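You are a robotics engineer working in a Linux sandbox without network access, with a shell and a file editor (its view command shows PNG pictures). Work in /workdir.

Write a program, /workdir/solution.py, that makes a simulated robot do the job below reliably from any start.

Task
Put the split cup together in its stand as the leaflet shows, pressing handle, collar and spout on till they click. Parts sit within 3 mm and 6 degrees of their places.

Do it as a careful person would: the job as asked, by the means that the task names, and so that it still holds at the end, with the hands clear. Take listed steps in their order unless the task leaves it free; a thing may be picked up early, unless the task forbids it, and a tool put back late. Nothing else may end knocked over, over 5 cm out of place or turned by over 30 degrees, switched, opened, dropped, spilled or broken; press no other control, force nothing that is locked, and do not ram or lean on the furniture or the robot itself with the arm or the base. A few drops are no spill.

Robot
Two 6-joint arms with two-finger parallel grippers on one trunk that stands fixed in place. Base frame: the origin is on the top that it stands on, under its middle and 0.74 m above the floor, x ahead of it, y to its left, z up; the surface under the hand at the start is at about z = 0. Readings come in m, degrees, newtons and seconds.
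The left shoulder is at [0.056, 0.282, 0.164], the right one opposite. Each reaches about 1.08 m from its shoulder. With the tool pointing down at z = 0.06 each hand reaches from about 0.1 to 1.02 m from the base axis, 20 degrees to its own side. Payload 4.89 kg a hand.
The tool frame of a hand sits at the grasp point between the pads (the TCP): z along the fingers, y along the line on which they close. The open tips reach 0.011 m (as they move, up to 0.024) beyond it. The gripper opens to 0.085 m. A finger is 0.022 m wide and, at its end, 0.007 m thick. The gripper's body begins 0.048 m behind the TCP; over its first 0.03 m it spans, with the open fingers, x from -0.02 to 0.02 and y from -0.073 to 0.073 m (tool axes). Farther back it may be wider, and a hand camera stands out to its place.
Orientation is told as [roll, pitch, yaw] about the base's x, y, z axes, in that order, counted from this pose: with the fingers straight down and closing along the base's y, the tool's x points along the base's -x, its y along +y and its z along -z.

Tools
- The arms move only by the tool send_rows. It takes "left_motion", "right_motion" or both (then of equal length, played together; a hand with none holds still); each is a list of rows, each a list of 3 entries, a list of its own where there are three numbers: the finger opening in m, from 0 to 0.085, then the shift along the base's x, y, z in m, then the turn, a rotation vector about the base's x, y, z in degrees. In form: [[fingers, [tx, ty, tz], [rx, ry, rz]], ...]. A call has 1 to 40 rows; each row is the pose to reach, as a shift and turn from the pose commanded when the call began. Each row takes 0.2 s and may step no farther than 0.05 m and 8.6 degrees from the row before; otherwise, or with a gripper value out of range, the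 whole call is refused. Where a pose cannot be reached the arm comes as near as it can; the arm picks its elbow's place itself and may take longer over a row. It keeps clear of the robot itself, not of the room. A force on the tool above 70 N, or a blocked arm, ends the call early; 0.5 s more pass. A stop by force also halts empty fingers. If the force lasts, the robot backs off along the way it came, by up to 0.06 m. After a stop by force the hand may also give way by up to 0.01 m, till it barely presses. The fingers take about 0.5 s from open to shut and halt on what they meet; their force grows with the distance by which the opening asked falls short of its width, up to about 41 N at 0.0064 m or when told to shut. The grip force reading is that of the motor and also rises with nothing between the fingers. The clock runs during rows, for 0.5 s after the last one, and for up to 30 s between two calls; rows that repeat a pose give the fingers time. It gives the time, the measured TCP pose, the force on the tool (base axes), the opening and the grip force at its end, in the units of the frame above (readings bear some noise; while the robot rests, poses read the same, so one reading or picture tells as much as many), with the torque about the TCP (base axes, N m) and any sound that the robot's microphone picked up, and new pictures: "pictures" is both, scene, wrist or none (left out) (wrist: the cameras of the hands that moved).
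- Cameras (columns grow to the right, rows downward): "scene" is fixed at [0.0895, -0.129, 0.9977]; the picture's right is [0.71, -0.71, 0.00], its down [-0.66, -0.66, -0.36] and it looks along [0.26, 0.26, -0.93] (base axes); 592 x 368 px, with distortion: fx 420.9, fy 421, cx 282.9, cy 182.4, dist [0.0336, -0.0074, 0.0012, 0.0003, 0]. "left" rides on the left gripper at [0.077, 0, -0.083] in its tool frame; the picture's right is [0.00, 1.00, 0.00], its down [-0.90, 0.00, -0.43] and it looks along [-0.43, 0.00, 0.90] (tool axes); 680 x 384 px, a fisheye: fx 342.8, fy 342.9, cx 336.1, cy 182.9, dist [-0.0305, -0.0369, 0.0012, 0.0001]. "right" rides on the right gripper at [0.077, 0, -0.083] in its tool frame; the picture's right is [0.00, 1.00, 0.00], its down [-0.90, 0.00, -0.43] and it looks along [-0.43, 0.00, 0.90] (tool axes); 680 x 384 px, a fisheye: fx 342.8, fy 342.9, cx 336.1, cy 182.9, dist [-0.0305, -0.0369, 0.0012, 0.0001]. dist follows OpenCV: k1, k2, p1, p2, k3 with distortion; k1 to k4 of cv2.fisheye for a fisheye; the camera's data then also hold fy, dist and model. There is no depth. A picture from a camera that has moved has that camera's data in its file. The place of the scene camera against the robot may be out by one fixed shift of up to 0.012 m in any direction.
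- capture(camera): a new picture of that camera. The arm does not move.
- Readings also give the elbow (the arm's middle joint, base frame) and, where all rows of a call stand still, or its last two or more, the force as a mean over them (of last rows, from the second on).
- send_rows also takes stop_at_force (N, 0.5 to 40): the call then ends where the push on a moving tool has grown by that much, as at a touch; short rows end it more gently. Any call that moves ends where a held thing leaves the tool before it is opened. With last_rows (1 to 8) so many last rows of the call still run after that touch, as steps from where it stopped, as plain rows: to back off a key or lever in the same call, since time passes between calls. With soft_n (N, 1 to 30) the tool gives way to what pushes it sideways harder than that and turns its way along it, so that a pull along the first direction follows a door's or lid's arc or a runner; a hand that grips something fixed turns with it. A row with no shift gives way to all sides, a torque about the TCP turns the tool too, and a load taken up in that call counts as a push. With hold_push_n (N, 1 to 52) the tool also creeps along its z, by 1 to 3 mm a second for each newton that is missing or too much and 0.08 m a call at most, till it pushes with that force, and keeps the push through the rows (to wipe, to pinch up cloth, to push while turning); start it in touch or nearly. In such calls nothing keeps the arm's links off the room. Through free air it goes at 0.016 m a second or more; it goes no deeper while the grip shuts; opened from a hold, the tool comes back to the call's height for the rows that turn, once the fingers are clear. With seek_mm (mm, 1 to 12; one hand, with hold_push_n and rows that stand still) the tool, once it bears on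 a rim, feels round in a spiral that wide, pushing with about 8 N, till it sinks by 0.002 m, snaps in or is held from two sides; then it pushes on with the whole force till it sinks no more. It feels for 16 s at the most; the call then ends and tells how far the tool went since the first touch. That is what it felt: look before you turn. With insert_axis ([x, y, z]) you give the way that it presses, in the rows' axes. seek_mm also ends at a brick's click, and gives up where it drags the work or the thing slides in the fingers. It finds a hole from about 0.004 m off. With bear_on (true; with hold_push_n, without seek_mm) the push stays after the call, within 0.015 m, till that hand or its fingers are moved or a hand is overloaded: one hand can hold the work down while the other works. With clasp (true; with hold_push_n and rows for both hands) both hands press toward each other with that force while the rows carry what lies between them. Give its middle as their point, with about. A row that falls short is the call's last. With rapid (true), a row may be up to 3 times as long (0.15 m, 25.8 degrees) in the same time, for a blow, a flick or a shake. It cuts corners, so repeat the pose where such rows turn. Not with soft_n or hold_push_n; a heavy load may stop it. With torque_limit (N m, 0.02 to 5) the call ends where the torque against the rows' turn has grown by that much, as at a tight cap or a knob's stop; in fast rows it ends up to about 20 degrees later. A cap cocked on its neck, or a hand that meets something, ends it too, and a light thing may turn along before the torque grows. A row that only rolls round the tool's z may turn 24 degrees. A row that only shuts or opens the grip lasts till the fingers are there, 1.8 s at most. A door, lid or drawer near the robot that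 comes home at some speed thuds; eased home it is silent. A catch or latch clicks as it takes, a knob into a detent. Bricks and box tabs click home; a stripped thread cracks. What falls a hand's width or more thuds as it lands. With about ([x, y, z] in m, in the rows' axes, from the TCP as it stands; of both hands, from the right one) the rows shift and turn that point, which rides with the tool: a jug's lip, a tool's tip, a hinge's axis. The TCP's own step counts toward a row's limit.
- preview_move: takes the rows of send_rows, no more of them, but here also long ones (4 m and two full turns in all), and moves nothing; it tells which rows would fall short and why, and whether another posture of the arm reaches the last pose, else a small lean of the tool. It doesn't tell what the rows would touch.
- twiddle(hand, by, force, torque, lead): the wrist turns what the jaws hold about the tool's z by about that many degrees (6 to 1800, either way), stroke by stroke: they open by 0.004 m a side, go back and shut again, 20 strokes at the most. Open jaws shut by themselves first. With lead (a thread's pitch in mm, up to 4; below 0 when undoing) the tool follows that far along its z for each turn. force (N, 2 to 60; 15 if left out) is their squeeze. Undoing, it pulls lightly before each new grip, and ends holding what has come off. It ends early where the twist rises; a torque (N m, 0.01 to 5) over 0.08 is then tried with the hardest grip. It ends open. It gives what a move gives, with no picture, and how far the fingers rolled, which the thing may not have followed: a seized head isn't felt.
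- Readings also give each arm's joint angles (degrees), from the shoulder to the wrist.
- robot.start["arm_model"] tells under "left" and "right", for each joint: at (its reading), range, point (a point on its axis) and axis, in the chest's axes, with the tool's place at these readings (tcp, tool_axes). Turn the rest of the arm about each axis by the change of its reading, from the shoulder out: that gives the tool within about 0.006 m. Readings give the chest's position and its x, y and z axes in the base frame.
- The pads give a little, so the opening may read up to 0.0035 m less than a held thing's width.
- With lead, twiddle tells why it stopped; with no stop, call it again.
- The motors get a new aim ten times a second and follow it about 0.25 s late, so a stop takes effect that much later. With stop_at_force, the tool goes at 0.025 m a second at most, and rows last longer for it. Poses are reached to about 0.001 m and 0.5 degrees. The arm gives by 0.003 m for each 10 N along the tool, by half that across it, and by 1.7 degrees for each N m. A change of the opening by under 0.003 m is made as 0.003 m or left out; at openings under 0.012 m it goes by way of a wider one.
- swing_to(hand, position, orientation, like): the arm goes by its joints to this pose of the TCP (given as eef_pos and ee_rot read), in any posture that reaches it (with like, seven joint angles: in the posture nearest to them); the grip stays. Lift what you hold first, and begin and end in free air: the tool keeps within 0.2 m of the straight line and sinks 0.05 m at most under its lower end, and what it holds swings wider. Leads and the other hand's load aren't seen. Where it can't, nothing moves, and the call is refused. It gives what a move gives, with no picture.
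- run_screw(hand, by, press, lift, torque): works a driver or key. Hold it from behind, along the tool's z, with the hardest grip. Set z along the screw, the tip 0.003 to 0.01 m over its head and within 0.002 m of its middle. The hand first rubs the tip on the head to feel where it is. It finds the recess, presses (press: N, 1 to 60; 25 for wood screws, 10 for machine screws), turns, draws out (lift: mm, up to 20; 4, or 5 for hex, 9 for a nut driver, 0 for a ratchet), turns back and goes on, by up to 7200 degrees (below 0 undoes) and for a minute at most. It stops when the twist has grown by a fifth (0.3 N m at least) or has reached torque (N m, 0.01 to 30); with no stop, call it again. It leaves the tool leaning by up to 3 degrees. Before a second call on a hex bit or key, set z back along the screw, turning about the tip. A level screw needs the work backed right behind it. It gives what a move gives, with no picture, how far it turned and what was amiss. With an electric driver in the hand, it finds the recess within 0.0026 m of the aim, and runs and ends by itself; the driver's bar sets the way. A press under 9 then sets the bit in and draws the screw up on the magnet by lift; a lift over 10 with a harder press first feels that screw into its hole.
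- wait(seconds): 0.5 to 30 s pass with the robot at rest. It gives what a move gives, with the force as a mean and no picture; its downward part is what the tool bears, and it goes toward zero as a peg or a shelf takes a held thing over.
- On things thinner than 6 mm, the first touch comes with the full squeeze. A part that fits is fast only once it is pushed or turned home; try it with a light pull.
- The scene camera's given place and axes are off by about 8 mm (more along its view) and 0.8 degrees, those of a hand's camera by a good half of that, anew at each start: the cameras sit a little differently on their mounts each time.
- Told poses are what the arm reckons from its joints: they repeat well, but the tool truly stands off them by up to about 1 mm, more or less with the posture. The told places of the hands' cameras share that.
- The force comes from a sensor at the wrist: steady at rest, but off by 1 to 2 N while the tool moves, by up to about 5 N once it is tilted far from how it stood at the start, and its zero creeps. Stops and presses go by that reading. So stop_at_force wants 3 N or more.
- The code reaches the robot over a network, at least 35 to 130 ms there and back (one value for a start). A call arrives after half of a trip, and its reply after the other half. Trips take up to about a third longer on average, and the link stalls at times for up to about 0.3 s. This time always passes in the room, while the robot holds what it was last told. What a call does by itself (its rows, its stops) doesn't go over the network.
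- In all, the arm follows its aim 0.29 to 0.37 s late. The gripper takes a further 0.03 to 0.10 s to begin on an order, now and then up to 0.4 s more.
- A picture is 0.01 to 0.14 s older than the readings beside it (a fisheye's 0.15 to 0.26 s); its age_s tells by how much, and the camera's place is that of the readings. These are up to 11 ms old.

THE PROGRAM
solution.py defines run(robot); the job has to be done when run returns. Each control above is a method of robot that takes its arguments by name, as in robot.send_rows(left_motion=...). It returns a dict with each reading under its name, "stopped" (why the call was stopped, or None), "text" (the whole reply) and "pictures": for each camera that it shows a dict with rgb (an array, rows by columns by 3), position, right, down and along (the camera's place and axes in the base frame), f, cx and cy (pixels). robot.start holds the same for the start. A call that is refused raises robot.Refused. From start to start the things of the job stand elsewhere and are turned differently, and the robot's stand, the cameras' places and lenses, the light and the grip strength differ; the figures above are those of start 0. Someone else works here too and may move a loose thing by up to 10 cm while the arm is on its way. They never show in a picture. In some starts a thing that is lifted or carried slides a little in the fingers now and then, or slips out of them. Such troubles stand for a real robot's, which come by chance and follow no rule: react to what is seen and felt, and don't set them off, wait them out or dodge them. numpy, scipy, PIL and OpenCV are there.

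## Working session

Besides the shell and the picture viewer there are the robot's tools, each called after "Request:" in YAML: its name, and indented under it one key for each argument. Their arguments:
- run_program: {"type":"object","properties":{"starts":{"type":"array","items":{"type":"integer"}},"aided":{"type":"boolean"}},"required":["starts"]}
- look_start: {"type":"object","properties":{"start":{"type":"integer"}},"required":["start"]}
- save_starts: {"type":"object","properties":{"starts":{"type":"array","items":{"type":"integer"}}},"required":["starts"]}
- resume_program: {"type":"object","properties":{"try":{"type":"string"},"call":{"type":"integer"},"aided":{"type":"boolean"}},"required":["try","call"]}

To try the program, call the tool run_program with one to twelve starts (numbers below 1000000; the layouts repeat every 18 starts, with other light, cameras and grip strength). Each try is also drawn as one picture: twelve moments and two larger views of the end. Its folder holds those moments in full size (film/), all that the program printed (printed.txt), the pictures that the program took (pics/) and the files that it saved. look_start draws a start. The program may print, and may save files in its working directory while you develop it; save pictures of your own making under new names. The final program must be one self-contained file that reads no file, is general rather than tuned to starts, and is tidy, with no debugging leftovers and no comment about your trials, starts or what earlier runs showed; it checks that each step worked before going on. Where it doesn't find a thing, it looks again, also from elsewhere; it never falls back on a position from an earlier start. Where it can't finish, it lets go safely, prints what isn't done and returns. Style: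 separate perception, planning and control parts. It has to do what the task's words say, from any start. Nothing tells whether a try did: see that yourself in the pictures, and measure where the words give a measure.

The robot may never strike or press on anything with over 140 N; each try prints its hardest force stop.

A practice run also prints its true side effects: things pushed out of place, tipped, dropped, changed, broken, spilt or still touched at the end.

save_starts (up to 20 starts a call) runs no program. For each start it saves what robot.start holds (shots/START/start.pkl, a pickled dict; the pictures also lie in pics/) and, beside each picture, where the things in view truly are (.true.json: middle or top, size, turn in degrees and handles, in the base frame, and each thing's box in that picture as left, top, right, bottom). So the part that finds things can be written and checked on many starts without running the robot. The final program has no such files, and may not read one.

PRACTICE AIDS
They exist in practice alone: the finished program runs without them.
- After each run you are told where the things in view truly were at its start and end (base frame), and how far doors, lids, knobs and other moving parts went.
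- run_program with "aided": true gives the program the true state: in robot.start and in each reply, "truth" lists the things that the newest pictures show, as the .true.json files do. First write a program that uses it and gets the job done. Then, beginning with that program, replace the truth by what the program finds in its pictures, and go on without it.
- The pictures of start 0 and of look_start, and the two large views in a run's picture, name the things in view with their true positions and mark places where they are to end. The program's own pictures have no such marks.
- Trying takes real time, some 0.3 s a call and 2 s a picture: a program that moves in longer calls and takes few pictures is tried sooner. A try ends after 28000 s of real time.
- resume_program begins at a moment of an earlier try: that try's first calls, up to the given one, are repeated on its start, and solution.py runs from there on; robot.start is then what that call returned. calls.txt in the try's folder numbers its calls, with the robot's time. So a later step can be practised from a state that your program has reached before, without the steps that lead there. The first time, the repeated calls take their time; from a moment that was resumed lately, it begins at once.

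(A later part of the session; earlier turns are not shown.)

```bash
cd /workdir && grep -n -A110 "DROP handle hover" runs/021_start58/log.txt | cut -c1-230
```

```text
263:DROP handle hover [293.2 3.4 86.4] rpy [ -0.1   0.  -89.3]
264-  #290 t=651.0 l n=3 g=27 d=[0. 0. 0.] r=0  -> [310.4 -41.  101.2] F [-0.5, 0.5, -0.1] gap 26.4/0.1 
265-MISHAP the part was dropped on purpose
266-  #292 t=653.3 l n=3 g=24 d=[0. 0. 0.] r=0  -> [310.4 -41.  101.2] F [-0.4, 0.5, -0.2] gap 23.5/0.1 
267-  #293 t=657.5 l n=17 g=24 d=[109.5 325.9 168.9] r=45  -> [420.3 285.1 269.7] F [0.4, -0.1, -0.7] gap 23.5/0.1 
268-  #294 t=661.2 r n=15 g=85 d=[ 202.3 -270.5   56.4] r=14  -> [ 419.6 -285.5  269.9] F [0.4, -0.7, -0.5] gap 84.7/0.0 
269-  #295 t=665.8 r n=19 g=85 d=[-130.4  302.8  -16.5] r=93  -> [289.6  17.7 253. ] F [-0.4, -0.7, -0.4] gap 84.7/0.0 
270-  #298 t=669.6 r n=10 g=85 d=[  -0.3 -117.3  -74.9] r=35  -> [289.2 -99.7 178.3] F [1.0, -1.2, 0.3] gap 84.7/0.0 
271-MISHAP there is no clear way for the right arm
272-  #301 t=675.2 r n=18 g=85 d=[-78.3  86.7   0. ] r=90  -> [211.4 -13.1 178.1] F [0.7, -1.8, 0.4] gap 84.7/0.0 
273-FIND v[71, 72, 73] 27.2s handle ['handle [296.4 -83.9 61.5] rpy [-158.9   89.6  -39.9] sup 0.83 ev 268 vs truth [-0.5  0.4  0.9] tilt 90']
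274-  #304 t=707.0 r n=10 g=19 d=[ 71.  -45.3 -69.5] r=30  -> [282.  -58.8 108.6] F [0.5, -1.3, 0.5] gap 18.8/0.0 
275-PLAN handle 0.8s ('right', 'grasp', '[2.5 0.0 29.0] rpy [90.  0. 90.]', 'w', 10.0, 'lean 0')
276-TRACK v74 True handle [296.4 -84.2 60.0] rpy [171.4  89.9 -69.5] sup 0.86 ev 391 vs truth [-0.6  0.1 -0.5] tilt 90
277-  #307 t=710.2 r n=7 g=19 d=[  0.2  -0.3 -23.3] r=0  -> [282.1 -58.4  89.4] F [-1.4, -2.8, 10.2] gap 18.8/0.4 
278-  #308 t=711.5 r n=11 g=19 d=[  0.2  -0.5 -31.9] r=0 {'stop_at_force': 8} -> [282.6 -58.4  89.4] F [1.0, -1.4, 1.6] gap 18.8/0.8 stopped in row 3 (right hand): TOUCH
279-  #309 t=714.1 r n=10 g=19 d=[-0.2  0.3 50. ] r=0  -> [281.7 -58.8 139.5] F [0.6, -1.3, -0.7] gap 18.8/0.0 
280-MISHAP the fingers did not get hold of the handle
281-  #311 t=718.5 r n=13 g=19 d=[ 137.7 -226.8  130.6] r=29  -> [ 419.2 -284.9  270. ] F [0.2, -1.4, -0.4] gap 18.8/0.0 
282-  #312 t=722.9 r n=18 g=19 d=[-127.6  241.1  -16.6] r=89  -> [291.7 -44.1 253.6] F [-0.1, -1.2, -0.9] gap 18.8/0.1 
283-  #313 t=724.5 r n=3 g=85 d=[0. 0. 0.] r=0  -> [291.7 -44.1 253.6] F [-0.3, -1.1, -0.9] gap 84.7/0.0 
284-MISHAP there is no clear way for the right arm
285-MISHAP there is no clear way for the right arm
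286-  #316 t=728.9 r n=12 g=85 d=[  33.6 -111.   -75.2] r=46  -> [ 325.6 -154.9  178.1] F [0.8, -1.3, 0.1] gap 84.7/0.1 
287-MISHAP there is no clear way for the right arm
288-MISHAP there is no clear way for the right arm
289-MISHAP there is no clear way for the right arm
290-  #319 t=733.9 r n=16 g=85 d=[49.7 87.3  0.1] r=75  -> [375.  -67.9 178.3] F [0.6, -1.6, -0.3] gap 84.7/0.1 
291-FIND v[75, 76, 77] 12.2s handle ['handle [296.9 -83.8 61.2] rpy [ 24.6  89.8 143.6] sup 0.82 ev 259 vs truth [-0.1  0.6  0.7] tilt 90']
292-  #322 t=752.9 r n=22 g=19 d=[-67.8   8.9 -17.4] r=119  -> [307.  -58.4 160.6] F [0.7, -1.6, 0.1] gap 18.8/0.1 
293-  #323 t=755.8 r n=11 g=19 d=[-24.3   0.1 -46.1] r=44  -> [283.  -58.8 114.7] F [0.5, -1.0, 0.7] gap 18.8/0.1 
294-PLAN handle 0.6s ('right', 'grasp', '[-3.5 0.0 29.0] rpy [90.  0. 90.]', 'w', 10.0, 'lean 0')
295-TRACK v78 True handle [296.6 -84.5 60.3] rpy [ 124.3   89.9 -116.4] sup 0.87 ev 391 vs truth [-0.5 -0.2 -0.2] tilt 90
296-  #326 t=759.1 r n=7 g=19 d=[ -0.6  -0.5 -22.9] r=0  -> [281.6 -58.9  91.7] F [0.6, -1.6, 0.6] gap 18.8/0.1 
297-  #327 t=760.5 r n=10 g=19 d=[  0.3  -0.1 -28. ] r=0 {'stop_at_force': 8} -> [281.8 -58.8  89.5] F [0.3, -1.7, 1.8] gap 18.8/0.0 stopped in row 4 (right hand): TOUCH
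298-  #328 t=763.1 r n=10 g=19 d=[ 0.1 -0.2 50. ] r=0  -> [282.5 -59.  139.3] F [0.2, -1.3, -0.7] gap 18.8/0.1 
299-MISHAP the fingers did not get hold of the handle
300-  #330 t=767.5 r n=13 g=19 d=[ 137.8 -226.1  130.6] r=29  -> [ 420.1 -285.5  269.7] F [0.7, -1.1, 0.1] gap 18.8/0.1 
301-  #331 t=769.2 r n=5 g=19 d=[-0.1  0.1  0.1] r=0  -> [ 420.1 -285.4  269.6] F [0.4, -1.0, -0.1] gap 18.8/0.1 
302-  #332 t=773.6 r n=18 g=19 d=[-127.8  241.   -16.4] r=89  -> [292.2 -44.4 253.7] F [0.2, -1.0, -0.4] gap 18.8/0.1 
303-  #333 t=775.2 r n=3 g=85 d=[0. 0. 0.] r=0  -> [292.2 -44.4 253.6] F [0.0, -1.5, -0.3] gap 84.7/0.0 
304-MISHAP there is no clear way for the right arm
305-MISHAP there is no clear way for the right arm
306-  #336 t=779.6 r n=12 g=85 d=[  33.3 -111.   -75.2] r=46  -> [ 325.4 -155.5  178.7] F [0.9, -1.5, 0.2] gap 84.7/0.1 
307-MISHAP there is no clear way for the right arm
308-MISHAP there is no clear way for the right arm
309-MISHAP there is no clear way for the right arm
310-  #339 t=784.7 r n=16 g=85 d=[49.9 87.4 -0.1] r=75  -> [375.7 -68.1 178.3] F [0.8, -2.1, -0.9] gap 84.7/0.0 
311-FIND v[79, 80, 81] 11.0s handle ['handle [297.0 -84.1 61.2] rpy [  81.8   89.9 -158.9] sup 0.82 ev 259 vs truth [-0.   0.3  0.7] tilt 90']
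312-  #342 t=802.4 r n=22 g=19 d=[-68.    9.1 -17.3] r=119  -> [308.1 -59.1 161.1] F [0.8, -1.6, 0.0] gap 19.1/0.1 
313-  #343 t=805.3 r n=11 g=19 d=[-24.8   0.2 -49.3] r=43  -> [283.  -58.8 111.8] F [0.2, -1.6, 0.5] gap 19.1/0.1 
314-PLAN handle 0.5s ('right', 'grasp', '[-0.5 0.0 29.0] rpy [90.  0. 90.]', 'w', 10.0, 'lean 0')
315-TRACK v82 True handle [296.7 -84.8 60.2] rpy [ 114.2   90.  -126.7] sup 0.86 ev 390 vs truth [-0.3 -0.5 -0.3] tilt 90
316-  #346 t=808.6 r n=7 g=19 d=[ -0.3  -0.7 -23. ] r=0  -> [282.4 -58.6  89.7] F [0.2, -1.8, 1.6] gap 19.1/0.1 
317-  #347 t=809.8 r n=10 g=19 d=[  0.1  -0.3 -28.3] r=0 {'stop_at_force': 8} -> [282.8 -58.5  89.6] F [1.0, -1.4, 1.5] gap 19.1/0.1 stopped in row 3 (right hand): TOUCH
318-  #348 t=812.5 r n=10 g=19 d=[ 0.1  0.2 50. ] r=0  -> [282.4 -59.3 139.3] F [0.2, -1.6, -0.4] gap 19.1/0.0 
319-MISHAP the fingers did not get hold of the handle
320-  #350 t=816.9 r n=13 g=19 d=[ 137.2 -226.5  130.5] r=29  -> [ 419.5 -285.3  270.2] F [0.2, -1.8, -0.7] gap 19.1/0.1 
321-  #351 t=821.2 r n=18 g=19 d=[-127.4  240.6  -16.7] r=89  -> [292.3 -45.7 252.9] F [0.2, -1.4, -0.4] gap 19.1/0.0 
322-  #352 t=822.9 r n=3 g=85 d=[0. 0. 0.] r=0  -> [292.3 -45.8 252.8] F [-0.1, -1.2, -0.3] gap 85.3/0.1 
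323-MISHAP there is no clear way for the right arm
324-MISHAP there is no clear way for the right arm
325-  #355 t=827.2 r n=12 g=85 d=[  33.3 -110.4  -74.7] r=46  -> [ 326.2 -155.7  178.5] F [0.7, -1.8, 0.1] gap 85.3/0.0 
326-MISHAP there is no clear way for the right arm
327-MISHAP there is no clear way for the right arm
328-MISHAP there is no clear way for the right arm
329-  #358 t=832.3 r n=16 g=85 d=[49.7 87.3 -0. ] r=75  -> [375.6 -67.9 178.4] F [0.6, -2.4, -0.6] gap 85.3/0.1 
330-FIND v[83, 84, 85] 17.3s handle ['handle [297.3 -84.4 61.2] rpy [ 52.   89.8 171.3] sup 0.84 ev 264 vs truth [ 0.2 -0.1  0.7] tilt 90']
331-  #361 t=855.8 r n=18 g=26 d=[-73.3 -25.  -92.2] r=72  -> [302.  -93.4  85.9] F [0.2, -1.7, 0.5] gap 26.1/0.0 
332-PLAN handle 0.8s ('right', 'grasp', '[25.0 0.0 -10.0] rpy [-0. 90.  0.]', 'w', 17.2, 'lean 0')
333-TRACK v86 True handle [297.1 -84.6 60.3] rpy [ 26.   89.9 145.3] sup 0.85 ev 379 vs truth [ 0.1 -0.2 -0.2] tilt 90
334-  #364 t=859.1 r n=7 g=26 d=[ -0.2  -0.1 -22.8] r=0  -> [301.7 -93.   64. ] F [0.1, -1.5, 0.2] gap 26.1/0.0 
335-  #365 t=861.8 r n=10 g=26 d=[  0.1  -0.1 -28.3] r=0 {'stop_at_force': 8} -> [302.  -93.3  35.3] F [0.3, -1.8, 0.6] gap 26.1/0.0 
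336-  #366 t=863.2 r n=3 g=0 d=[0. 0. 0.] r=0  -> [302.  -93.3  35.3] F [0.4, -1.7, 0.8] gap 17.7/44.0 
337-  #367 t=866.6 r n=14 g=0 d=[ 0.  0. 45.] r=0 {'stop_at_force': 35} -> [302.  -93.4  80.1] F [0.6, -1.8, -0.6] gap 17.7/43.8 
338-HANDOVER
339-  #368 t=870.6 r n=15 g=0 d=[ 66.5 103.9 126.5] r=52  -> [368.9  10.3 206.5] F [1.8, -1.5, 1.0] gap 17.7/43.9 
340-  #369 t=875.2 l n=19 g=27 d=[ -79.3 -205.7   14.6] r=93  -> [341.   79.2 284.7] F [0.2, -0.6, -2.4] gap 27.5/0.0 
341-PLAN handle 0.1s ('left', 'grasp', '[15.0 0.0 47.4] rpy [180.   0. 180.]', 'w', 18.0, 'lean 48')
342-HELD v[87, 88] True handle [-9.3 0.1 -26.1] rpy [ 43.8 -89.3 -44.9] sup 0.85 ev 110 vs truth [-0.3 -0.7 -0.7] tilt 48 at [360.2 -1.5 230.0] rpy [-28.8  42.   70.4] mate None 1.6s
343-TRACK v89 True handle [359.6 -1.2 230.4] rpy [-28.5  43.5  69.6] sup 0.88 ev 63 vs truth [-0.7 -0.7 -0.8] tilt 48
344-  #375 t=881.3 l n=7 g=27 d=[  4.7 -14.9 -16.4] r=2  -> [346.   64.3 268. ] F [0.3, -0.4, -2.5] gap 27.5/0.1 
345-  #376 t=884.0 l n=10 g=27 d=[  6.5 -20.5 -17.8] r=0 {'stop_at_force': 8} -> [352.4  44.  250.3] F [0.1, -0.3, -2.4] gap 27.5/0.1 
346-  #377 t=885.4 l n=3 g=0 d=[0. 0. 0.] r=0  -> [352.5  44.1 250.4] F [1.0, 0.2, -1.4] gap 18.0/43.2 
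347-  #378 t=886.9 r n=3 g=26 d=[0. 0. 0.] r=0  -> [368.7  10.3 206.4] F [1.8, -1.9, 1.2] gap 26.4/0.0 
348-  #379 t=889.5 r n=10 g=26 d=[-12.1 -35.3  33.3] r=0  -> [356.4 -24.7 239.7] F [2.3, -1.5, 1.6] gap 26.4/0.1 
349-  #380 t=894.5 r n=21 g=26 d=[  63.4 -260.3   30.2] r=107  -> [ 420.1 -285.3  270.1] F [0.1, -1.6, -0.1] gap 26.4/0.0 
350-SEAT [293.1 3.3 59.3] rpy [  0.   -0.  -89.2] lean 0
351-  #381 t=899.7 l n=22 g=0 d=[-33.6 -45.1 -48.2] r=120  -> [318.4  -1.5 202.2] F [0.4, -0.2, -0.9] gap 18.0/42.9 
352-  #382 t=903.0 l n=13 g=0 d=[-25.3 -10.4 -56.5] r=54  -> [293.2 -11.8 145. ] F [0.3, 0.1, -0.3] gap 18.0/43.8 
353-WATCH 0.1s 9 [array([  18.63,   11.99,   93.99,   82.76,   72.43, -145.34])]
354-  #383 t=908.0 r n=21 g=26 d=[ 20.9 146.2 -30.1] r=116  -> [ 440.3 -139.   240. ] F [1.3, -1.9, -1.1] gap 26.4/0.0 
355-  #384 t=910.7 r n=10 g=26 d=[ -5.2  64.  -19.5] r=46  -> [435.6 -74.7 220.7] F [1.8, -1.5, -1.5] gap 26.4/0.1 
356-  #385 t=912.3 r n=3 g=85 d=[0. 0. 0.] r=0  -> [435.6 -74.8 220.7] F [1.9, -1.6, -1.3] gap 85.3/0.1 
357-HELD v[90, 91] True handle [14.2 0.9 47.7] rpy [-179.6    2.5  180. ] sup 0.72 ev 99 vs truth [ 1.1 -0.7  0.4] tilt 2 at [293.8 2.5 97.4] rpy [  0.2  -2.5 -89.2] mate [293.0 60.2 23.1] rpy [ -0.1   0.1 -89.3] 0.47 3.8s
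358-  #389 t=919.3 l n=6 g=0 d=[ 0.2 -1.1 -9.4] r=3  -> [293.5 -12.5 136. ] F [0.3, 0.0, -0.4] gap 18.0/43.2 
359-HELD v[92, 93] True handle [13.8 0.9 48.0] rpy [-179.6    3.3  180. ] sup 0.60 ev 82 vs truth [ 0.1 -1.   0.1] tilt 0 at [293.8 3.4 88.7] rpy [  0.   -0.7 -89.1] mate [292.9 60.2 23.1] rpy [ -0.1   0.  -89. ] 0.50 0.6s
360-  #393 t=922.9 l n=5 g=0 d=[ 0.3 -0.3 -2.9] r=1  -> [293.7 -12.5 132.9] F [0.0, 0.2, -0.2] gap 18.0/44.2 
361-  #394 t=924.0 l n=2 g=0 d=[ 0.  -0.2  0. ] r=0  -> [293.7 -12.5 132.9] F [-0.2, 0.0, -0.3] gap 18.0/44.2 
362-  #395 t=925.0 l n=2 g=0 d=[ 0.  -0.2  0. ] r=0  -> [293.7 -12.5 132.9] F [-0.1, 0.2, -0.4] gap 18.0/43.3 
363-  #396 t=926.0 l n=2 g=0 d=[ 0.  -0.2  0. ] r=0  -> [293.7 -13.6 132.7] F [-0.1, 0.0, -0.5] gap 18.0/43.6 
364-  #397 t=927.1 l n=2 g=0 d=[0.  0.6 0. ] r=0  -> [293.8 -12.6 132.5] F [0.0, -0.1, -0.2] gap 18.0/44.1 
365-  #398 t=930.1 l n=11 g=0 d=[  0.   0. -10.] r=0 {'stop_at_force': 6} -> [293.9 -13.  123.1] F [0.2, -0.1, -0.4] gap 18.0/44.0 
366-  #399 t=932.7 l n=11 g=0 d=[  0.    0.  -18.9] r=0 {'stop_at_force': 6} -> [294.4 -13.2 107.2] F [0.2, 0.3, 1.0] gap 18.0/44.1 stopped in row 10 (left hand): TOUCH
367-LOWER handle True height 0.9
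368-  #400 t=934.2 l n=3 g=27 d=[0. 0. 0.] r=0  -> [294.4 -13.2 107.2] F [0.2, 0.1, -0.7] gap 26.7/0.0 
369-  #401 t=936.8 l n=10 g=27 d=[ 0.5 -2.6 49.9] r=0  -> [294.3 -15.7 156.9] F [-0.1, -0.3, -0.8] gap 26.7/0.0 
370-  #402 t=938.6 l n=5 g=0 d=[-0.6 15.7 -8.7] r=3  -> [294.4  -0.5 148.2] F [0.3, -0.1, -0.4] gap 0.0/35.3 
371-  #403 t=940.5 l n=6 g=0 d=[ -0.1   0.2 -15. ] r=0  -> [294.1   0.1 133.1] F [0.1, 0.1, -0.3] gap 0.0/35.0 
372-  #404 t=943.3 l n=14 g=0 d=[ -0.  -0. -19.] r=0 {'stop_at_force': 5} -> [294.7  -0.6 118.3] F [-0.2, -0.4, 0.6] gap 0.0/35.0 stopped in row 11 (left hand): TOUCH
373-  #405 t=946.9 l n=15 g=0 d=[0. 0. 0.] r=0 {'hold_push_n': 20} -> [294.7  -0.5 116.8] F [-0.4, 0.6, 19.8] gap 0.0/34.0 heard: snap
```

```bash
cd /workdir && for s in 58 59 60; do echo "== $s"; grep -E "DROP|MISHAP|LOWER.*False|HANDOVER|Traceback|TRACK.*False|HELD.*False|PLACED.*False|FIND.*ev|left the tool|HEARD|heard: [^s]|blocked|above" runs/021_start$s/log.txt | cut -c1-200 | tail -n +11 | uniq; done
```

```text
== 58
FIND v[0, 1, 2, 3, 4, 5, 6, 7] 1.7s short divider ['short divider [368.9 -271.7 9.7] rpy [ 1.9  0.8 89.9] sup 0.87 ev 558 vs truth [ 1.2 -1.2  0.2] tilt 2']
FIND v[0, 1, 2, 3, 4, 5, 6, 7] 0.6s short divider ['short divider [278.6 -271.8 9.3] rpy [ 2.   0.3 90. ] sup 0.91 ev 436 vs truth [ 1.  -1.6 -0.2] tilt 2']
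DROP cup mid [230.9 164.8 143.2] rpy [  -0.1   -0.1 -146.3]
  #38 t=108.2 l n=3 g=17 d=[0. 0. 0.] r=0  -> [253.8 130.7 227.4] F [-0.1, 0.3, -0.2] gap 16.8/0.0 heard: thud
MISHAP the part was dropped on purpose
FIND v[9, 10, 11] 52.5s cup ['cup [171.1 227.7 53.5] rpy [  90.6   45.1 -172.6] sup 0.65 ev 528 vs truth [0.3 1.4 0.2] tilt 90']
HANDOVER
MISHAP the cup has turned in the fingers
HANDOVER
DROP short divider hover [317.6 60.4 105.8] rpy [-0.2 -0.2 90.7]
MISHAP the part was dropped on purpose
FIND v[50, 51, 52] 10.0s short divider ['short divider [318.9 61.3 27.5] rpy [  0.8  -0.4 -89. ] sup 0.73 ev 105 vs truth [ 0.4 -0.4 -0. ] tilt 0']
TRACK v62 False handle [204.8 315.9 18.9] rpy [90.5 -0.5  2.9] sup 0.90 ev 248 vs truth [ -4.4 -11.2   1. ] tilt 90
MISHAP the handle is not seen where it was
MISHAP there is no clear way for the left arm
FIND v[63, 64, 65] 20.8s handle ['handle [208.8 326.3 18.6] rpy [90.  -0.2  4.2] sup 0.97 ev 313 vs truth [-0.3 -0.3  0.7] tilt 90']
DROP handle hover [293.2 3.4 86.4] rpy [ -0.1   0.  -89.3]
MISHAP the part was dropped on purpose
MISHAP there is no clear way for the right arm
FIND v[71, 72, 73] 27.2s handle ['handle [296.4 -83.9 61.5] rpy [-158.9   89.6  -39.9] sup 0.83 ev 268 vs truth [-0.5  0.4  0.9] tilt 90']
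MISHAP the fingers did not get hold of the handle
MISHAP there is no clear way for the right arm
FIND v[75, 76, 77] 12.2s handle ['handle [296.9 -83.8 61.2] rpy [ 24.6  89.8 143.6] sup 0.82 ev 259 vs truth [-0.1  0.6  0.7] tilt 90']
MISHAP the fingers did not get hold of the handle
MISHAP there is no clear way for the right arm
FIND v[79, 80, 81] 11.0s handle ['handle [297.0 -84.1 61.2] rpy [  81.8   89.9 -158.9] sup 0.82 ev 259 vs truth [-0.   0.3  0.7] tilt 90']
MISHAP the fingers did not get hold of the handle
MISHAP there is no clear way for the right arm
FIND v[83, 84, 85] 17.3s handle ['handle [297.3 -84.4 61.2] rpy [ 52.   89.8 171.3] sup 0.84 ev 264 vs truth [ 0.2 -0.1  0.7] tilt 90']
HANDOVER
  #439 t=1009.2 l n=10 g=72 d=[-0.  -0.1 50. ] r=0  -> [291.9  60.1 144.3] F [0.2, 0.3, -1.0] gap 73.1/0.1 stopped in row 5 (left hand): the held thing left the tool
== 59
FIND v[0, 1, 2, 3, 4, 5, 6, 7] 1.1s medium divider ['medium divider [323.2 -140.4 9.8] rpy [ 2.1  0.1 90.1] sup 0.86 ev 809 vs truth [ 0.5 -0.4  0.3] tilt 2']
FIND v[0, 1, 2, 3, 4, 5, 6, 7] 0.9s medium divider ['medium divider [413.2 -140.8 10.0] rpy [ 1.9  0.1 90.1] sup 0.82 ev 808 vs truth [ 0.5 -0.8  0.5] tilt 2']
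FIND v[0, 1, 2, 3, 4, 5, 6, 7] 1.2s short divider ['short divider [368.1 -270.9 10.1] rpy [ 1.8  0.3 90. ] sup 0.87 ev 568 vs truth [ 0.3 -0.7  0.6] tilt 2']
FIND v[0, 1, 2, 3, 4, 5, 6, 7] 0.6s short divider ['short divider [277.8 -269.8 9.8] rpy [ 2.2  0.  90. ] sup 0.86 ev 431 vs truth [0.2 0.2 0.3] tilt 2']
DROP medium divider high [411.6 -133.1 130.3] rpy [ 2.1  0.1 90.1]
  #97 t=224.9 r n=3 g=15 d=[0. 0. 0.] r=0  -> [ 414.7 -132.9  213.6] F [0.2, 0.9, -0.5] gap 14.7/0.1 heard: thud
MISHAP the part was dropped on purpose
FIND v[23, 24, 25] 12.0s medium divider ['medium divider [413.8 -145.7 9.7] rpy [-0.3 -0.1 89.9] sup 0.98 ev 342 vs truth [0.6 0.2 0.2] tilt 0']
DROP short divider lift [278.1 -270.0 54.9] rpy [ 2.1  0.1 89.9]
MISHAP the part was dropped on purpose
MISHAP there is no clear way for the right arm
FIND v[41, 42, 43] 9.4s short divider ['short divider [277.7 -274.9 9.7] rpy [ 4.7 -0.  89.9] sup 0.91 ev 239 vs truth [-0.2  0.1  0.1] tilt 5']
DROP spout hover [293.9 116.7 90.3] rpy [  0.2  -0.  -90.7]
MISHAP the part was dropped on purpose
FIND v[77, 78, 79] 18.0s spout ['spout [294.6 116.9 60.3] rpy [  0.5  -0.7 -88.8] sup 0.74 ev 337 vs truth [ 1.1 -0.2 -0. ] tilt 0']
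  #355 t=772.4 l n=10 g=21 d=[-0. -1. 50.] r=0  -> [293.7 111.9 168.7] F [-0.4, -0.5, -0.2] gap 21.1/0.2 stopped in row 6 (left hand): the held thing left the tool
== 60
DROP long divider mid [319.4 -63.9 126.9] rpy [ 1.3  0.3 90.2]
  #63 t=158.8 r n=3 g=15 d=[0. 0. 0.] r=0  -> [321.3 -63.5 210.2] F [-0.6, -0.1, 0.0] gap 14.8/0.2 heard: thud
MISHAP the part was dropped on purpose
MISHAP there is no clear way for the right arm
FIND v[16, 17, 18] 11.4s long divider ['long divider [316.6 -65.2 11.1] rpy [-89.5  -0.6  90.3] sup 0.86 ev 423 vs truth [ 0.1 -0.4  0.4] tilt 90']
HANDOVER
DROP handle mid [245.1 63.1 171.7] rpy [71.2  4.5 30.3]
  #238 t=500.0 l n=3 g=27 d=[0. 0. 0.] r=0  -> [280.   93.7 184.7] F [0.6, -0.9, 0.5] gap 26.5/0.1 heard: thud
MISHAP the part was dropped on purpose
FIND v[58, 59, 60] 15.6s handle ['handle [120.0 77.5 9.3] rpy [-89.6   0.2  88.8] sup 0.93 ev 335 vs truth [0.3 0.1 0.3] tilt 90']
  #321 t=680.4 l n=10 g=72 d=[-0.  -0.1 50. ] r=0  -> [343.5  60.4 139. ] F [0.7, -1.0, 0.5] gap 72.8/0.1 stopped in row 4 (left hand): the held thing left the tool
DROP lid hover [343.4 59.5 113.5] rpy [-0.1  0.1  0.5]
MISHAP the part was dropped on purpose
FIND v[87, 88, 89] 1.8s lid ['lid [343.6 59.2 104.1] rpy [  0.6  -0.5 -90.2] sup 0.83 ev 393 vs truth [-0.5  0.3 -0.1] tilt 0']
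```

```bash
cd /workdir && cat src/55_grasps.py src/60_planner.py
```

```text
# ======================================================================================
# Planning, part 2: the leaflet's steps, and the ways to hold and press each part
# ======================================================================================

@dataclass
class Step:
    kind: str
    mate: str               # what takes the part
    seats: list             # where it may end in the mate's frame; all of them look the same
    entry: float            # the height over its seat at which it first meets what takes it
    let_go: float = 0.0     # the height from which it slides home by itself
    clicks: bool = False

    @property
    def deep_enough(self):
        """The height over its seat under which the part is surely in."""
        return max(self.let_go + 2.5 * MM, 0.55 * self.entry * self.clicks)


def groove(kind, offset):
    """A divider's step. It fits either way round and either way up."""
    flips = (np.eye(4), shift(z=75 * MM) @ turn(X, 180))
    seats = [shift(0, offset * MM, 4 * MM) @ turn(Z, yaw) @ flip for yaw in (0, 180) for flip in flips]
    return Step(kind, "cup", seats, 76 * MM, let_go=20 * MM)


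def any_yaw(height):
    return [shift(z=height * MM) @ turn(Z, yaw) for yaw in range(0, 360, 30)]


LEAFLET = [
    Step("cup", "stand", [np.eye(4)], 20 * MM),
    groove("long divider", 0),
    groove("medium divider", 13), groove("medium divider", -13),
    groove("short divider", 26), groove("short divider", -26),
    Step("handle", "cup", [shift(56.7 * MM, 0, 36 * MM)], 24 * MM, clicks=True),
    Step("collar", "cup", any_yaw(72), 8 * MM, clicks=True),
    Step("spout", "cup", [shift(-56.3 * MM, 0, 36 * MM)], 28 * MM, clicks=True),
    Step("lid", "collar", any_yaw(9), 7 * MM),
]


def nearest_seat(step, seats, pose):
    """The seat that takes the least turning from this pose; a round part needs none about its axis."""
    seat = min(seats, key=lambda seat: apart(seat, pose)[1])
    return seat @ turn(Z, heading((inverse(seat) @ pose)[:3, 0])) if step.kind in ("collar", "lid") else seat


def off_seat(step, seat, pose):
    """How far the part's middle is over its seat and to the side of it, and by what angle the part is turned."""
    offset = carry(pose, SHAPES[step.kind].middle) - carry(seat, SHAPES[step.kind].middle)
    return offset[2], np.hypot(*offset[:2]), apart(seat, pose)[1]


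def is_in(step, seats, pose, highest):
    """Whether a part at this pose is in line with a seat and no higher over it than this."""
    height, aside, angle = off_seat(step, nearest_seat(step, seats, pose), pose)
    return -4 * MM < height < highest and aside < 2.5 * MM and angle < 4


@dataclass(eq=False)
class Grasp:
    pose: np.ndarray        # the tool in the part's frame
    width: float
    opening: float
    cost: float = 0.0


ALL_ROUND = range(0, 360, 15)


def pinches(point, across, approach, width, depths, leans=(0,), cost=0.0, spare=9):
    """Grasps at a point, in mm, with the tips this far beyond it. The camera may be on either side."""
    grasps = []
    for depth, lean, side in itertools.product(depths, leans, (1, -1)):
        along, closing = turn(across, lean)[:3, :3] @ unit(approach), side * unit(across)
        origin = np.array(point) * MM + along * (depth * MM - fingertip(width * MM))
        pose = pose_of(origin, np.column_stack([np.cross(closing, along), closing, along]))
        grasps.append(Grasp(pose, width * MM, min((width + spare) * MM, WIDE), cost + (depths[0] - depth) / 20))
    return grasps


def radial(angle):
    return turn(Z, angle)[:3, 0]


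def grasps_of(kind):
    """Batches of grasps; those that hold the part best cost least."""
    fan = (0, -15, 15, -30, 30, -45, 45)
    if kind == "cup":
        for side in (1, -1):
            yield pinches((0, side * 40.9, 70), Y, -Z, 4.7, [10], fan)
        for x, width in ((57, 20), (-57, 16)):
            yield pinches((x, 0, 46), Y, -Z, width, [7], ALL_ROUND, 0.5)
        yield pinches((-57, 0, 46), Z, X, 28, [7], ALL_ROUND, 0.5)
        yield pinches((57, 0, 30.3), Z, X, 59.5, [7], ALL_ROUND, 0.5)
        yield pinches((56, 0, 10), Y, Z, 6, [8], fan, 0.5)
    elif kind == "handle":
        for z in (-3, -10):
            yield pinches((44.45, 0, z), X, -Z, 14.5, [6, 3, 0, -2.5], ALL_ROUND, abs(z) / 40)
            yield pinches((44.45, 0, z), Y, -Z, 17.2, [5], ALL_ROUND, 0.1)
        for x in (21, 15, 27):
            yield pinches((x, 0, 29), Z, X, 10, [6, 3, 0, -2.5], ALL_ROUND, abs(x - 21) / 40)
            yield pinches((x, 0, 29), Y, -Z, 18, [6], ALL_ROUND, 0.1)
    elif kind == "collar":
        for angle in range(0, 360, 30):
            yield pinches(40.4 * radial(angle) + 12 * Z, radial(angle), -Z, 15, [3.5], fan[:3])
            yield pinches(40.4 * radial(angle) + 8 * Z, radial(angle), Z, 15, [6], fan[:3], 0.2)
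            yield pinches(41 * radial(angle) + 8 * Z, Z, -radial(angle), 16, [6], fan[:5], 0.5)
    elif kind == "spout":
        for side in (1, -1):
            yield pinches((2, side * 14.9, 62.5), (-0.204, side * 0.979, 0), -Z, 3, [3.2], fan[:3])
            yield pinches((-19, side * 6, 60.4), Z, -side * Y, 10.5, [5, 2], fan, 0.7)
        for across, approach, width in ((X, Y, 14), (Y, X, 15.4)):
            yield pinches((0, 0, 36), across, approach, width, [6, 3, 0], ALL_ROUND, 0.5)
            yield pinches((0, 0, 10), across, approach, 9, [4, 1], ALL_ROUND, 0.8)
    elif kind == "lid":
        for angle in range(0, 180, 30):
            yield pinches((0, 0, 28), radial(angle), -Z, 23.4, [10, 5], ALL_ROUND, spare=14)
            yield pinches((0, 0, 8.5), radial(angle), Z, 78.2, [5, 2], fan[:3], 0.5)
        for angle in range(0, 360, 30):
            yield pinches(29 * radial(angle) + 5 * Z, Z, -radial(angle), 10, [6], cost=0.5)
    else:
        length = 2 * SHAPES[kind].high[0] / MM
        for side, aside in itertools.product((1, -1), (0, 15, -15)):
            yield pinches((aside, 0, 37.5 + side * 29.5), Y, -side * Z, 3, [8], fan, abs(aside) / 30)
            yield pinches((side * (length / 2 - 8), 0, 37.5 + aside), Y, -side * X, 3, [8], fan, 0.3 + abs(aside) / 30)
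            for across, width in ((X, length), (Z, 75)):
                yield pinches(37.5 * Z + 1.2 * aside * np.cross(across, Y), across, side * Y, width, [2.2],
                              cost=0.5 + abs(aside) / 100, spare=14)


def clear_of_part(kind, grasp):
    gripper = gripper_shape(grasp.opening)
    return SHAPES[kind].clearance(carry(grasp.pose, gripper.skin), np.zeros(len(gripper.skin)), 2 * MM) > 1.5 * MM


@functools.lru_cache(maxsize=None)
def usable_grasps(kind):
    return [grasp for batch in grasps_of(kind) for grasp in batch if clear_of_part(kind, grasp)]


def presses_of(kind):
    """Ways to set the fingertips on top of a seated part."""
    if kind == "collar":
        return [press for angle in range(0, 180, 30) for press in pinches((0, 0, 16), radial(angle), -Z, 72, [0], spare=0)]
    if kind == "spout":
        return pinches((4, 0, 67.3), Y, -Z, 21, [0], spare=0)
    top = (3.5, 0, 34) if kind == "handle" else (0, 0, SHAPES[kind].high[2] / MM)
    return [] if kind == "cup" else [press for across in (X, Y) for press in pinches(top, across, -Z, 0, [0], spare=0)]


# ======================================================================================
# Planning, part 3: postures, routes, grasps and viewpoints that keep clear of things
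# ======================================================================================

STANDOFF, LIFT, HOVER, CRUISE = 50 * MM, 45 * MM, 6 * MM, 0.13
HORIZON, SLACK, MOST_LEAN, EASY_REACH = 15 * MM, 4 * MM, 65, 0.68


def backed_off(tool, distance=STANDOFF):
    return tool @ shift(z=-distance)


def raised(pose, height):
    return moved(pose, height * Z)


def lean_of(tool):
    return angle_between(tool[:3, 2], -Z)


def camera_pose(target, azimuth, slant, distance, offset=0):
    """A camera that sees the target along a line this far from the vertical, offset degrees toward the fingers."""
    level = turn(Z, azimuth)
    sight = (level @ turn(Y, -slant))[:3, :3] @ -Z
    axes = (level @ turn(Y, offset - slant))[:3, :3] @ np.column_stack([Y, X, -Z])
    return pose_of(target - distance * sight, axes)


def hand_bodies(tool, gap, load=None):
    """A gripper at this pose and what it holds, as bodies in the base frame."""
    return [Body("gripper", tool, shape=gripper_shape(gap))] + ([Body(load.kind, tool @ load.pose)] if load else [])


def clearances(movers, bodies, horizon=HORIZON):
    """For each body, how far the movers are from it, if that is under the horizon."""
    least = np.full(len(bodies), horizon)
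    for mover, (k, body) in itertools.product(movers, enumerate(bodies)):
        local, shape = inverse(body.pose) @ mover.pose, mover.shape
        if body.shape.clearance(carry(local, [shape.middle]), np.array([shape.radius]), horizon) < horizon:
            least[k] = body.shape.clearance(carry(local, shape.skin), np.zeros(len(shape.skin)), least[k])
    return least


def refuges_of(arm):
    """Postures in which an arm can wait: first in front of its shoulder, then higher and farther to its own side."""
    base, side = arm.points[0] * [1, 1, 0], np.sign(arm.points[0, 1])
    tools = [pose_of(base) @ turn(Z, side * swing) @ shift(0.36, -side * 0.135, height) @ turn(Y, 180)
             for swing in (0, 20, 50, 85) for height in (0.27, 0.42)]
    return [joints for joints in map(arm.solve, tools) if joints is not None]


@dataclass
class Handover:
    """The giver holds the part at this pose, and the other hand takes it with this grasp."""
    pose: np.ndarray
    grasp: Grasp


class Planner:
    def __init__(self, driver, scene, cameras):
        self.driver, self.scene, self.cameras, self.arms = driver, scene, cameras, driver.arms
        self.refuges = {hand: refuges_of(arm) for hand, arm in self.arms.items()}
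        self.spurned = Counter()

    # ---- postures ----

    def arms_gap(self, hand, joints, other_joints, close=False):
        """How much more than they need the two arms keep apart. If close, the grippers are left to a finer test."""
        arm, other = self.arms[hand], self.arms[OTHER[hand]]
        gaps = cdist(arm.balls(joints), other.balls(other_joints)) - arm.radii[:, None] - other.radii
        return gaps[~(close & (arm.link == 6)[:, None] & (other.link == 6))].min() - 12 * MM

    def link_gaps(self, hand, joints, bodies):
        """How far the links keep from each body, from each other and from where they have been blocked before."""
        arm = self.arms[hand]
        centres, links = arm.balls(joints), (arm.link > 0) & (arm.link < 6)
        gaps = [body.shape.clearance(carry(inverse(body.pose), centres[links]), arm.radii[links], SLACK) for body in bodies]
        gaps += [(np.abs(joints - blocked)[:3].max() - 3) * 5 * MM for blocked in self.driver.blocked_at[hand]]
        return np.array([*gaps, arm.self_clearance(centres) + SLACK])

    def posture(self, hand, tool, gap, bodies, margin, near=None):
        """Joint angles that put the tool there with the margin all round the gripper, or None."""
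        joints = self.arms[hand].solve(tool, near)
        if (joints is None or self.link_gaps(hand, joints, bodies).min() < SLACK
                or np.any(clearances(hand_bodies(tool, gap), bodies, 2 * margin) < margin)):
            return None
        return joints

    def can_make_way(self, hand, joints):
        """Whether the other arm has somewhere to wait while this one is in the posture."""
        other = OTHER[hand]
        return any(self.arms_gap(hand, joints, refuge) > SLACK and self.link_gaps(other, refuge, self.scene.fixtures).min() > 0
                   for refuge in self.refuges[other])

    # ---- grasps ----

    def can_grasp(self, hand, grasp, pose, bodies, lift=LIFT):
        """Whether the hand can come to this grasp of a part so placed, and raise it or lower it there."""
        tool = pose @ grasp.pose
        joints = self.posture(hand, tool, grasp.opening, bodies, 1.2 * MM) if lean_of(tool) < MOST_LEAN else None
        return joints is not None and self.can_make_way(hand, joints) and all(
            self.posture(hand, there, grasp.opening, bodies, 1.2 * MM, joints) is not None
            for there in (backed_off(tool), backed_off(tool, STANDOFF / 3), raised(tool, lift), raised(tool, lift / 3)))

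    def awkwardness(self, hand, tool):
        """A cost for a leaning tool, a long reach and a wrist that is rolled far round."""
        to_base = (self.arms[hand].points[0] - tool[:3, 3]) * [1, 1, 0]
        return (lean_of(tool) / 45) ** 2 + 3 * np.linalg.norm(to_base) + (angle_between(tool[:3, 0], to_base) / 180) ** 2

    def options(self, hands, grasps, poses):
        """Tuples of cost, hand, grasp and pose for holding a part at one of the poses, cheapest first."""
        return sorted(((grasp.cost + self.spurned[hand, grasp] + self.awkwardness(hand, pose @ grasp.pose), hand, grasp, pose)
                       for hand, grasp, pose in itertools.product(hands, grasps, poses)
                       if lean_of(pose @ grasp.pose) < MOST_LEAN), key=lambda option: option[0])

    def can_fit(self, hand, grasp, step, seat, bodies):
        return self.can_grasp(hand, grasp, raised(seat, step.let_go), bodies, step.entry - step.let_go + 15 * MM)

    def seats_for(self, hand, grasp, step, seats, pose):
        """Yields the seats to which the hand can bring the part from this pose with this grasp, best first."""
        options = sorted(self.options([hand], [grasp], seats), key=lambda o: o[0] + apart(o[3], pose)[1] / 120)
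        return (seat for *_, seat in options if self.can_fit(hand, grasp, step, seat, self.scene.bodies()))

    def ways_to_pick(self, part, step, seats):
        """Yields pairs of hand and grasp: some that can fit the part, some that can pass it on, then any that lift it."""
        bodies = self.scene.bodies(part)
        picks = self.options(HANDS, usable_grasps(part.kind), [part.pose])
        direct = sorted(((cost + onward + apart(part.pose, seat)[1] / 120, hand, grasp, seat) for cost, hand, grasp, _ in picks
                         for onward, _, _, seat in self.options([hand], [grasp], seats)), key=lambda option: option[0])

        @functools.lru_cache(maxsize=None)
        def can_pick(hand, grasp):
            return self.can_grasp(hand, grasp, part.pose, bodies)

        def fitting(hands):
            return ((hand, grasp) for _, hand, grasp, seat in direct
                    if hand in hands and can_pick(hand, grasp) and self.can_fit(hand, grasp, step, seat, bodies))

        def lifting(hands):
            return ((hand, grasp) for _, hand, grasp, _ in picks if hand in hands and can_pick(hand, grasp))

        def passing(hands):
            ways = itertools.islice(lifting(hands), 12)
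            return (way for way in ways if next(self.handovers(*way, step, seats, bodies), None))

        near = {hand for hand, arm in self.arms.items() if np.hypot(*(part.middle - arm.points[0])[:2]) < EASY_REACH}
        for hands, ways in (*itertools.product((near, set(HANDS) - near), (fitting, passing)), (HANDS, lifting)):
            yield from itertools.islice(ways(hands), 3)

    def choose_press(self, part):
        """The nearest hand that can press on a fitted part, and how. None if there is none."""
        def effort(hand, press):
            return np.divide(apart(self.driver.tool(hand), part.pose @ press.pose), (0.1, 100)).sum()

        options = sorted(itertools.product(HANDS, presses_of(part.kind)), key=lambda option: effort(*option))
        return next((option for option in options if self.can_grasp(*option, part.seat, self.scene.bodies(part))), None)

    def free_spots(self, kind, pose):
        """Poses in this attitude at which a part can be set down on the board clear of all else."""
        pose = raised(pose, BOARD_THICKNESS - carry(pose, SHAPES[kind].corners)[:, 2].min())
        for x, y in itertools.product((-0.15, 0.14, -0.22, 0.26), (-0.07, 0, 0.07)):
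            place = carry(self.scene.stand.pose, (x, y, 0))
            spot = moved(pose, (place - carry(pose, SHAPES[kind].middle)) * [1, 1, 0])
            if clearances([Body(kind, raised(spot, HORIZON + MM))], self.scene.bodies()).min() >= HORIZON:
                yield spot

    def handovers(self, giver, hold, step, seats, bodies):
        """Yields ways for the other hand to take the part in mid-air with a grasp that can fit it."""
        taker = OTHER[giver]
        giving = [Body("gripper", pose, shape=gripper_shape(gap))
                  for pose, gap in ((hold.pose, hold.width), (hold.pose, hold.opening), (backed_off(hold.pose, 15 * MM), hold.opening))]
        tried = set()
        for _, _, grasp, seat in self.options([taker], usable_grasps(step.kind), seats):
            taking = [body for back in (0, 15 * MM) for body in hand_bodies(backed_off(grasp.pose, back), grasp.opening)]
            if (grasp in tried or angle_between(grasp.pose[:3, 2], hold.pose[:3, 2]) < 55
                    or clearances(taking, giving).min() < SLACK or not self.can_fit(taker, grasp, step, seat, bodies)):
                continue
            tried.add(grasp)
            for pose in self.meetings(giver, hold, grasp):
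                tools = {giver: pose @ hold.pose, taker: pose @ grasp.pose}
                joints = {hand: self.posture(hand, tools[hand], WIDE, bodies, 20 * MM) for hand in HANDS}
                if (all(joints[hand] is not None and self.arms[hand].solve(backed_off(tools[hand]), joints[hand]) is not None
                        for hand in HANDS) and self.arms_gap(giver, joints[giver], joints[taker], close=True) > SLACK):
                    yield Handover(pose, grasp)
                    break

    def meetings(self, giver, hold, grasp):
        """Poses of a part high over the board at which each hand comes to it from its own side."""
        ways = hold.pose[:3, 2], grasp.pose[:3, 2]
        across = unit(ways[0] - ways[1])
        onward = ways[0] + ways[1] + 0.05 * np.cross(across, hold.pose[:3, 1])
        sideways = -np.sign(self.arms[giver].points[0, 1]) * Y
        axes = Rotation.align_vectors([sideways, -Z], [across, unit(onward)], weights=[np.inf, 1])[0].as_matrix()
        for pitch, roll, x, yaw in itertools.product((-20, -50, 10), (0, 20, -20), (0.36, 0.44), (0, 25, -25)):
            yield shift(x, 0, 0.23) @ turn(Z, yaw) @ turn(Y, pitch) @ turn(X, roll) @ pose_of(axes=axes)

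    # ---- routes ----

    def climb(self, hand, joints, gap, load, height):
        """Yields postures that raise the tool till all that it carries is above the height, as far as it reaches."""
        arm = self.arms[hand]
        tool = arm.tool(joints)
        rise = height - min(carry(body.pose, body.shape.corners)[:, 2].min() for body in hand_bodies(tool, gap, load))
        for level in np.linspace(0, rise, int(rise / (15 * MM)) + 2)[1:] if rise > 0 else ():
            joints = arm.solve(raised(tool, level), joints)
            if joints is None:
                return
            yield joints

    @staticmethod
    def swing(postures):
        """Close-set postures on straight lines in joint space through these."""
        path = []
        for a, b in zip(postures, postures[1:]):
            count = int(np.abs(b - a) @ [0.7, 0.7, 0.6, 0.3, 0.3, 0.15] / 1.5) + 1
            path += [a + (b - a) * (k + 1) / count for k in range(count)]
        return path

    def detours(self, hand, start, goal):
        """Yields lists of postures to pass through on the way, the plainest first."""
        arm, random = self.arms[hand], np.random.default_rng(0)
        behind = [arm.solve(backed_off(arm.tool(joints), 0.08), joints) for joints in (start, goal)]
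        yield from ([], [joints for joints in behind if joints is not None], self.refuges[hand][:1])
        for _ in range(25):
            midway = start + random.uniform(0.2, 0.8, 6) * (goal - start)
            via = arm.solve(moved(arm.tool(midway), random.uniform((-0.15, -0.15, 0), (0.15, 0.15, 0.2))), midway)
            if via is not None:
                yield [via]

    def route(self, hand, goal, other_joints=None):
        """Tool poses on a clear way to the goal posture, over the top of things; None if there is none."""
        driver, arm, other = self.driver, self.arms[hand], OTHER[hand]
        start, other_joints = driver.joints(hand), driver.joints(other) if other_joints is None else other_joints
        if np.abs(goal - start).max() < 0.3:
            return []
        load = self.scene.load(hand)
        gap = driver.gap(hand) if load else driver.opening[hand]
        other_hand = hand_bodies(self.arms[other].tool(other_joints), driver.gap(other), self.scene.load(other))
        bodies = self.scene.bodies() + other_hand

        def hand_room(joints):
            return clearances(hand_bodies(arm.tool(joints), gap, load), bodies)

        def arm_room(joints):
            return np.append(self.link_gaps(hand, joints, bodies), self.arms_gap(hand, joints, other_joints, close=True))

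        def is_free(joints):
            return np.all(arm_room(joints) >= arm_margins) and np.all(hand_room(joints) >= hand_margins)

        if min(hand_room(goal).min(), arm_room(goal).min()) < 0:
            return None
        tightest = np.minimum(hand_room(start), hand_room(goal))
        hand_margins, arm_margins = np.minimum(0.7 * tightest, tightest - MM), np.minimum(arm_room(start) - MM, 0)
        distance, angle = apart(arm.tool(start), arm.tool(goal))
        heights = (0,) * int(distance < 0.04 and angle < 20) + (CRUISE, CRUISE + 0.04, CRUISE + 0.1)
        climbs = [[[joints, *itertools.takewhile(is_free, self.climb(hand, joints, gap, load, height))]
                   for joints in (start, goal)] for height in heights]
        for via, (up, down) in itertools.product(self.detours(hand, start, goal), climbs):
            across = self.swing([up[-1], *via, down[-1]])
            if all(is_free(joints) for first in (4, 2, 0, 1, 3) for joints in across[first::5]):
                return [arm.tool(joints) for joints in up[1:] + across + down[-2::-1]]
        return None

    def trip(self, hand, goal, *later):
        """Pairs of hand and route that take the arm to the goal posture; None if there is no way.

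        The other arm goes first, if it has to make way for that or for the later postures.
        """
        other, giving = OTHER[hand], self.scene.load(OTHER[hand]) is not None
        for waiting in [self.driver.joints(other)] + ([] if giving else self.refuges[other]):
            if all(self.arms_gap(hand, joints, waiting, close=giving) > 0 for joints in (goal, *later)):
                retreat = self.route(other, waiting)
                route = None if retreat is None else self.route(hand, goal, waiting)
                if route is not None:
                    return [(other, retreat), (hand, route)]
        return None

    # ---- viewpoints ----

    def lookout(self, hand, target, azimuth, slant, distance, offset=0):
        """A clear posture for such a look at the target, or None."""
        tool = camera_pose(target, azimuth, slant, distance, offset) @ inverse(self.cameras[hand].pose)
        return self.posture(hand, tool, WIDE, self.scene.bodies(), 20 * MM)

    def bearings(self, target):
        """Pairs of hand and azimuth for a look at the target, the handiest first."""
        bases = {hand: arm.points[0] for hand, arm in self.arms.items()}
        return [(hand, heading(target - bases[hand]) + swing)
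                for hand in sorted(HANDS, key=lambda hand: np.linalg.norm(target - bases[hand]))
                for swing in (30, -30, 60, -60, 0, 90, -90, 135, -135, 180)]

    def watching(self, hand, tools, gap, shape, pose):
        """Postures from which the hand sees a part that the other hand works on at these tool poses, best first."""
        worker, now = OTHER[hand], self.driver.joints(hand)
        working = [joints for joints in (self.arms[worker].solve(tool) for tool in tools) if joints is not None]
        points = carry(pose, shape.flesh[:60])
        target, first_eye = points.mean(0), (tools[0] @ self.cameras[worker].pose)[:3, 3]
        placed = [(shape, pose), (gripper_shape(gap), tools[0]), *[(body.shape, body.pose) for body in self.scene.bodies()]]

        def worth(joints):
            camera = self.arms[hand].tool(joints) @ self.cameras[hand].pose
            eye = camera[:3, 3]
            if angle_between(camera[:3, 2], target - eye) > 20:
                return -1
            seen = np.mean(cast(eye, unit(points - eye), placed)[3] == 0)
            crossing = abs(np.sin((heading(eye - target) - heading(first_eye - target)) * DEG))
            return (seen * (0.4 + 0.6 * min(crossing, 0.8)) * (0.25 / np.linalg.norm(eye - target)) ** 0.5
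                    - np.abs(joints - now).sum() / 3000 + 0.1 * (joints is now))

        ahead = heading(target - self.arms[hand].points[0])
        options = [self.lookout(hand, target, ahead + swing, slant, distance, 6)
                   for swing in range(-100, 101, 20) for slant in (45, 60) for distance in (0.24, 0.3)]
        options = [joints for joints in options + [now] if joints is not None
                   and all(self.arms_gap(hand, joints, other) > SLACK for other in working)]
        return sorted(options, key=worth, reverse=True)
```

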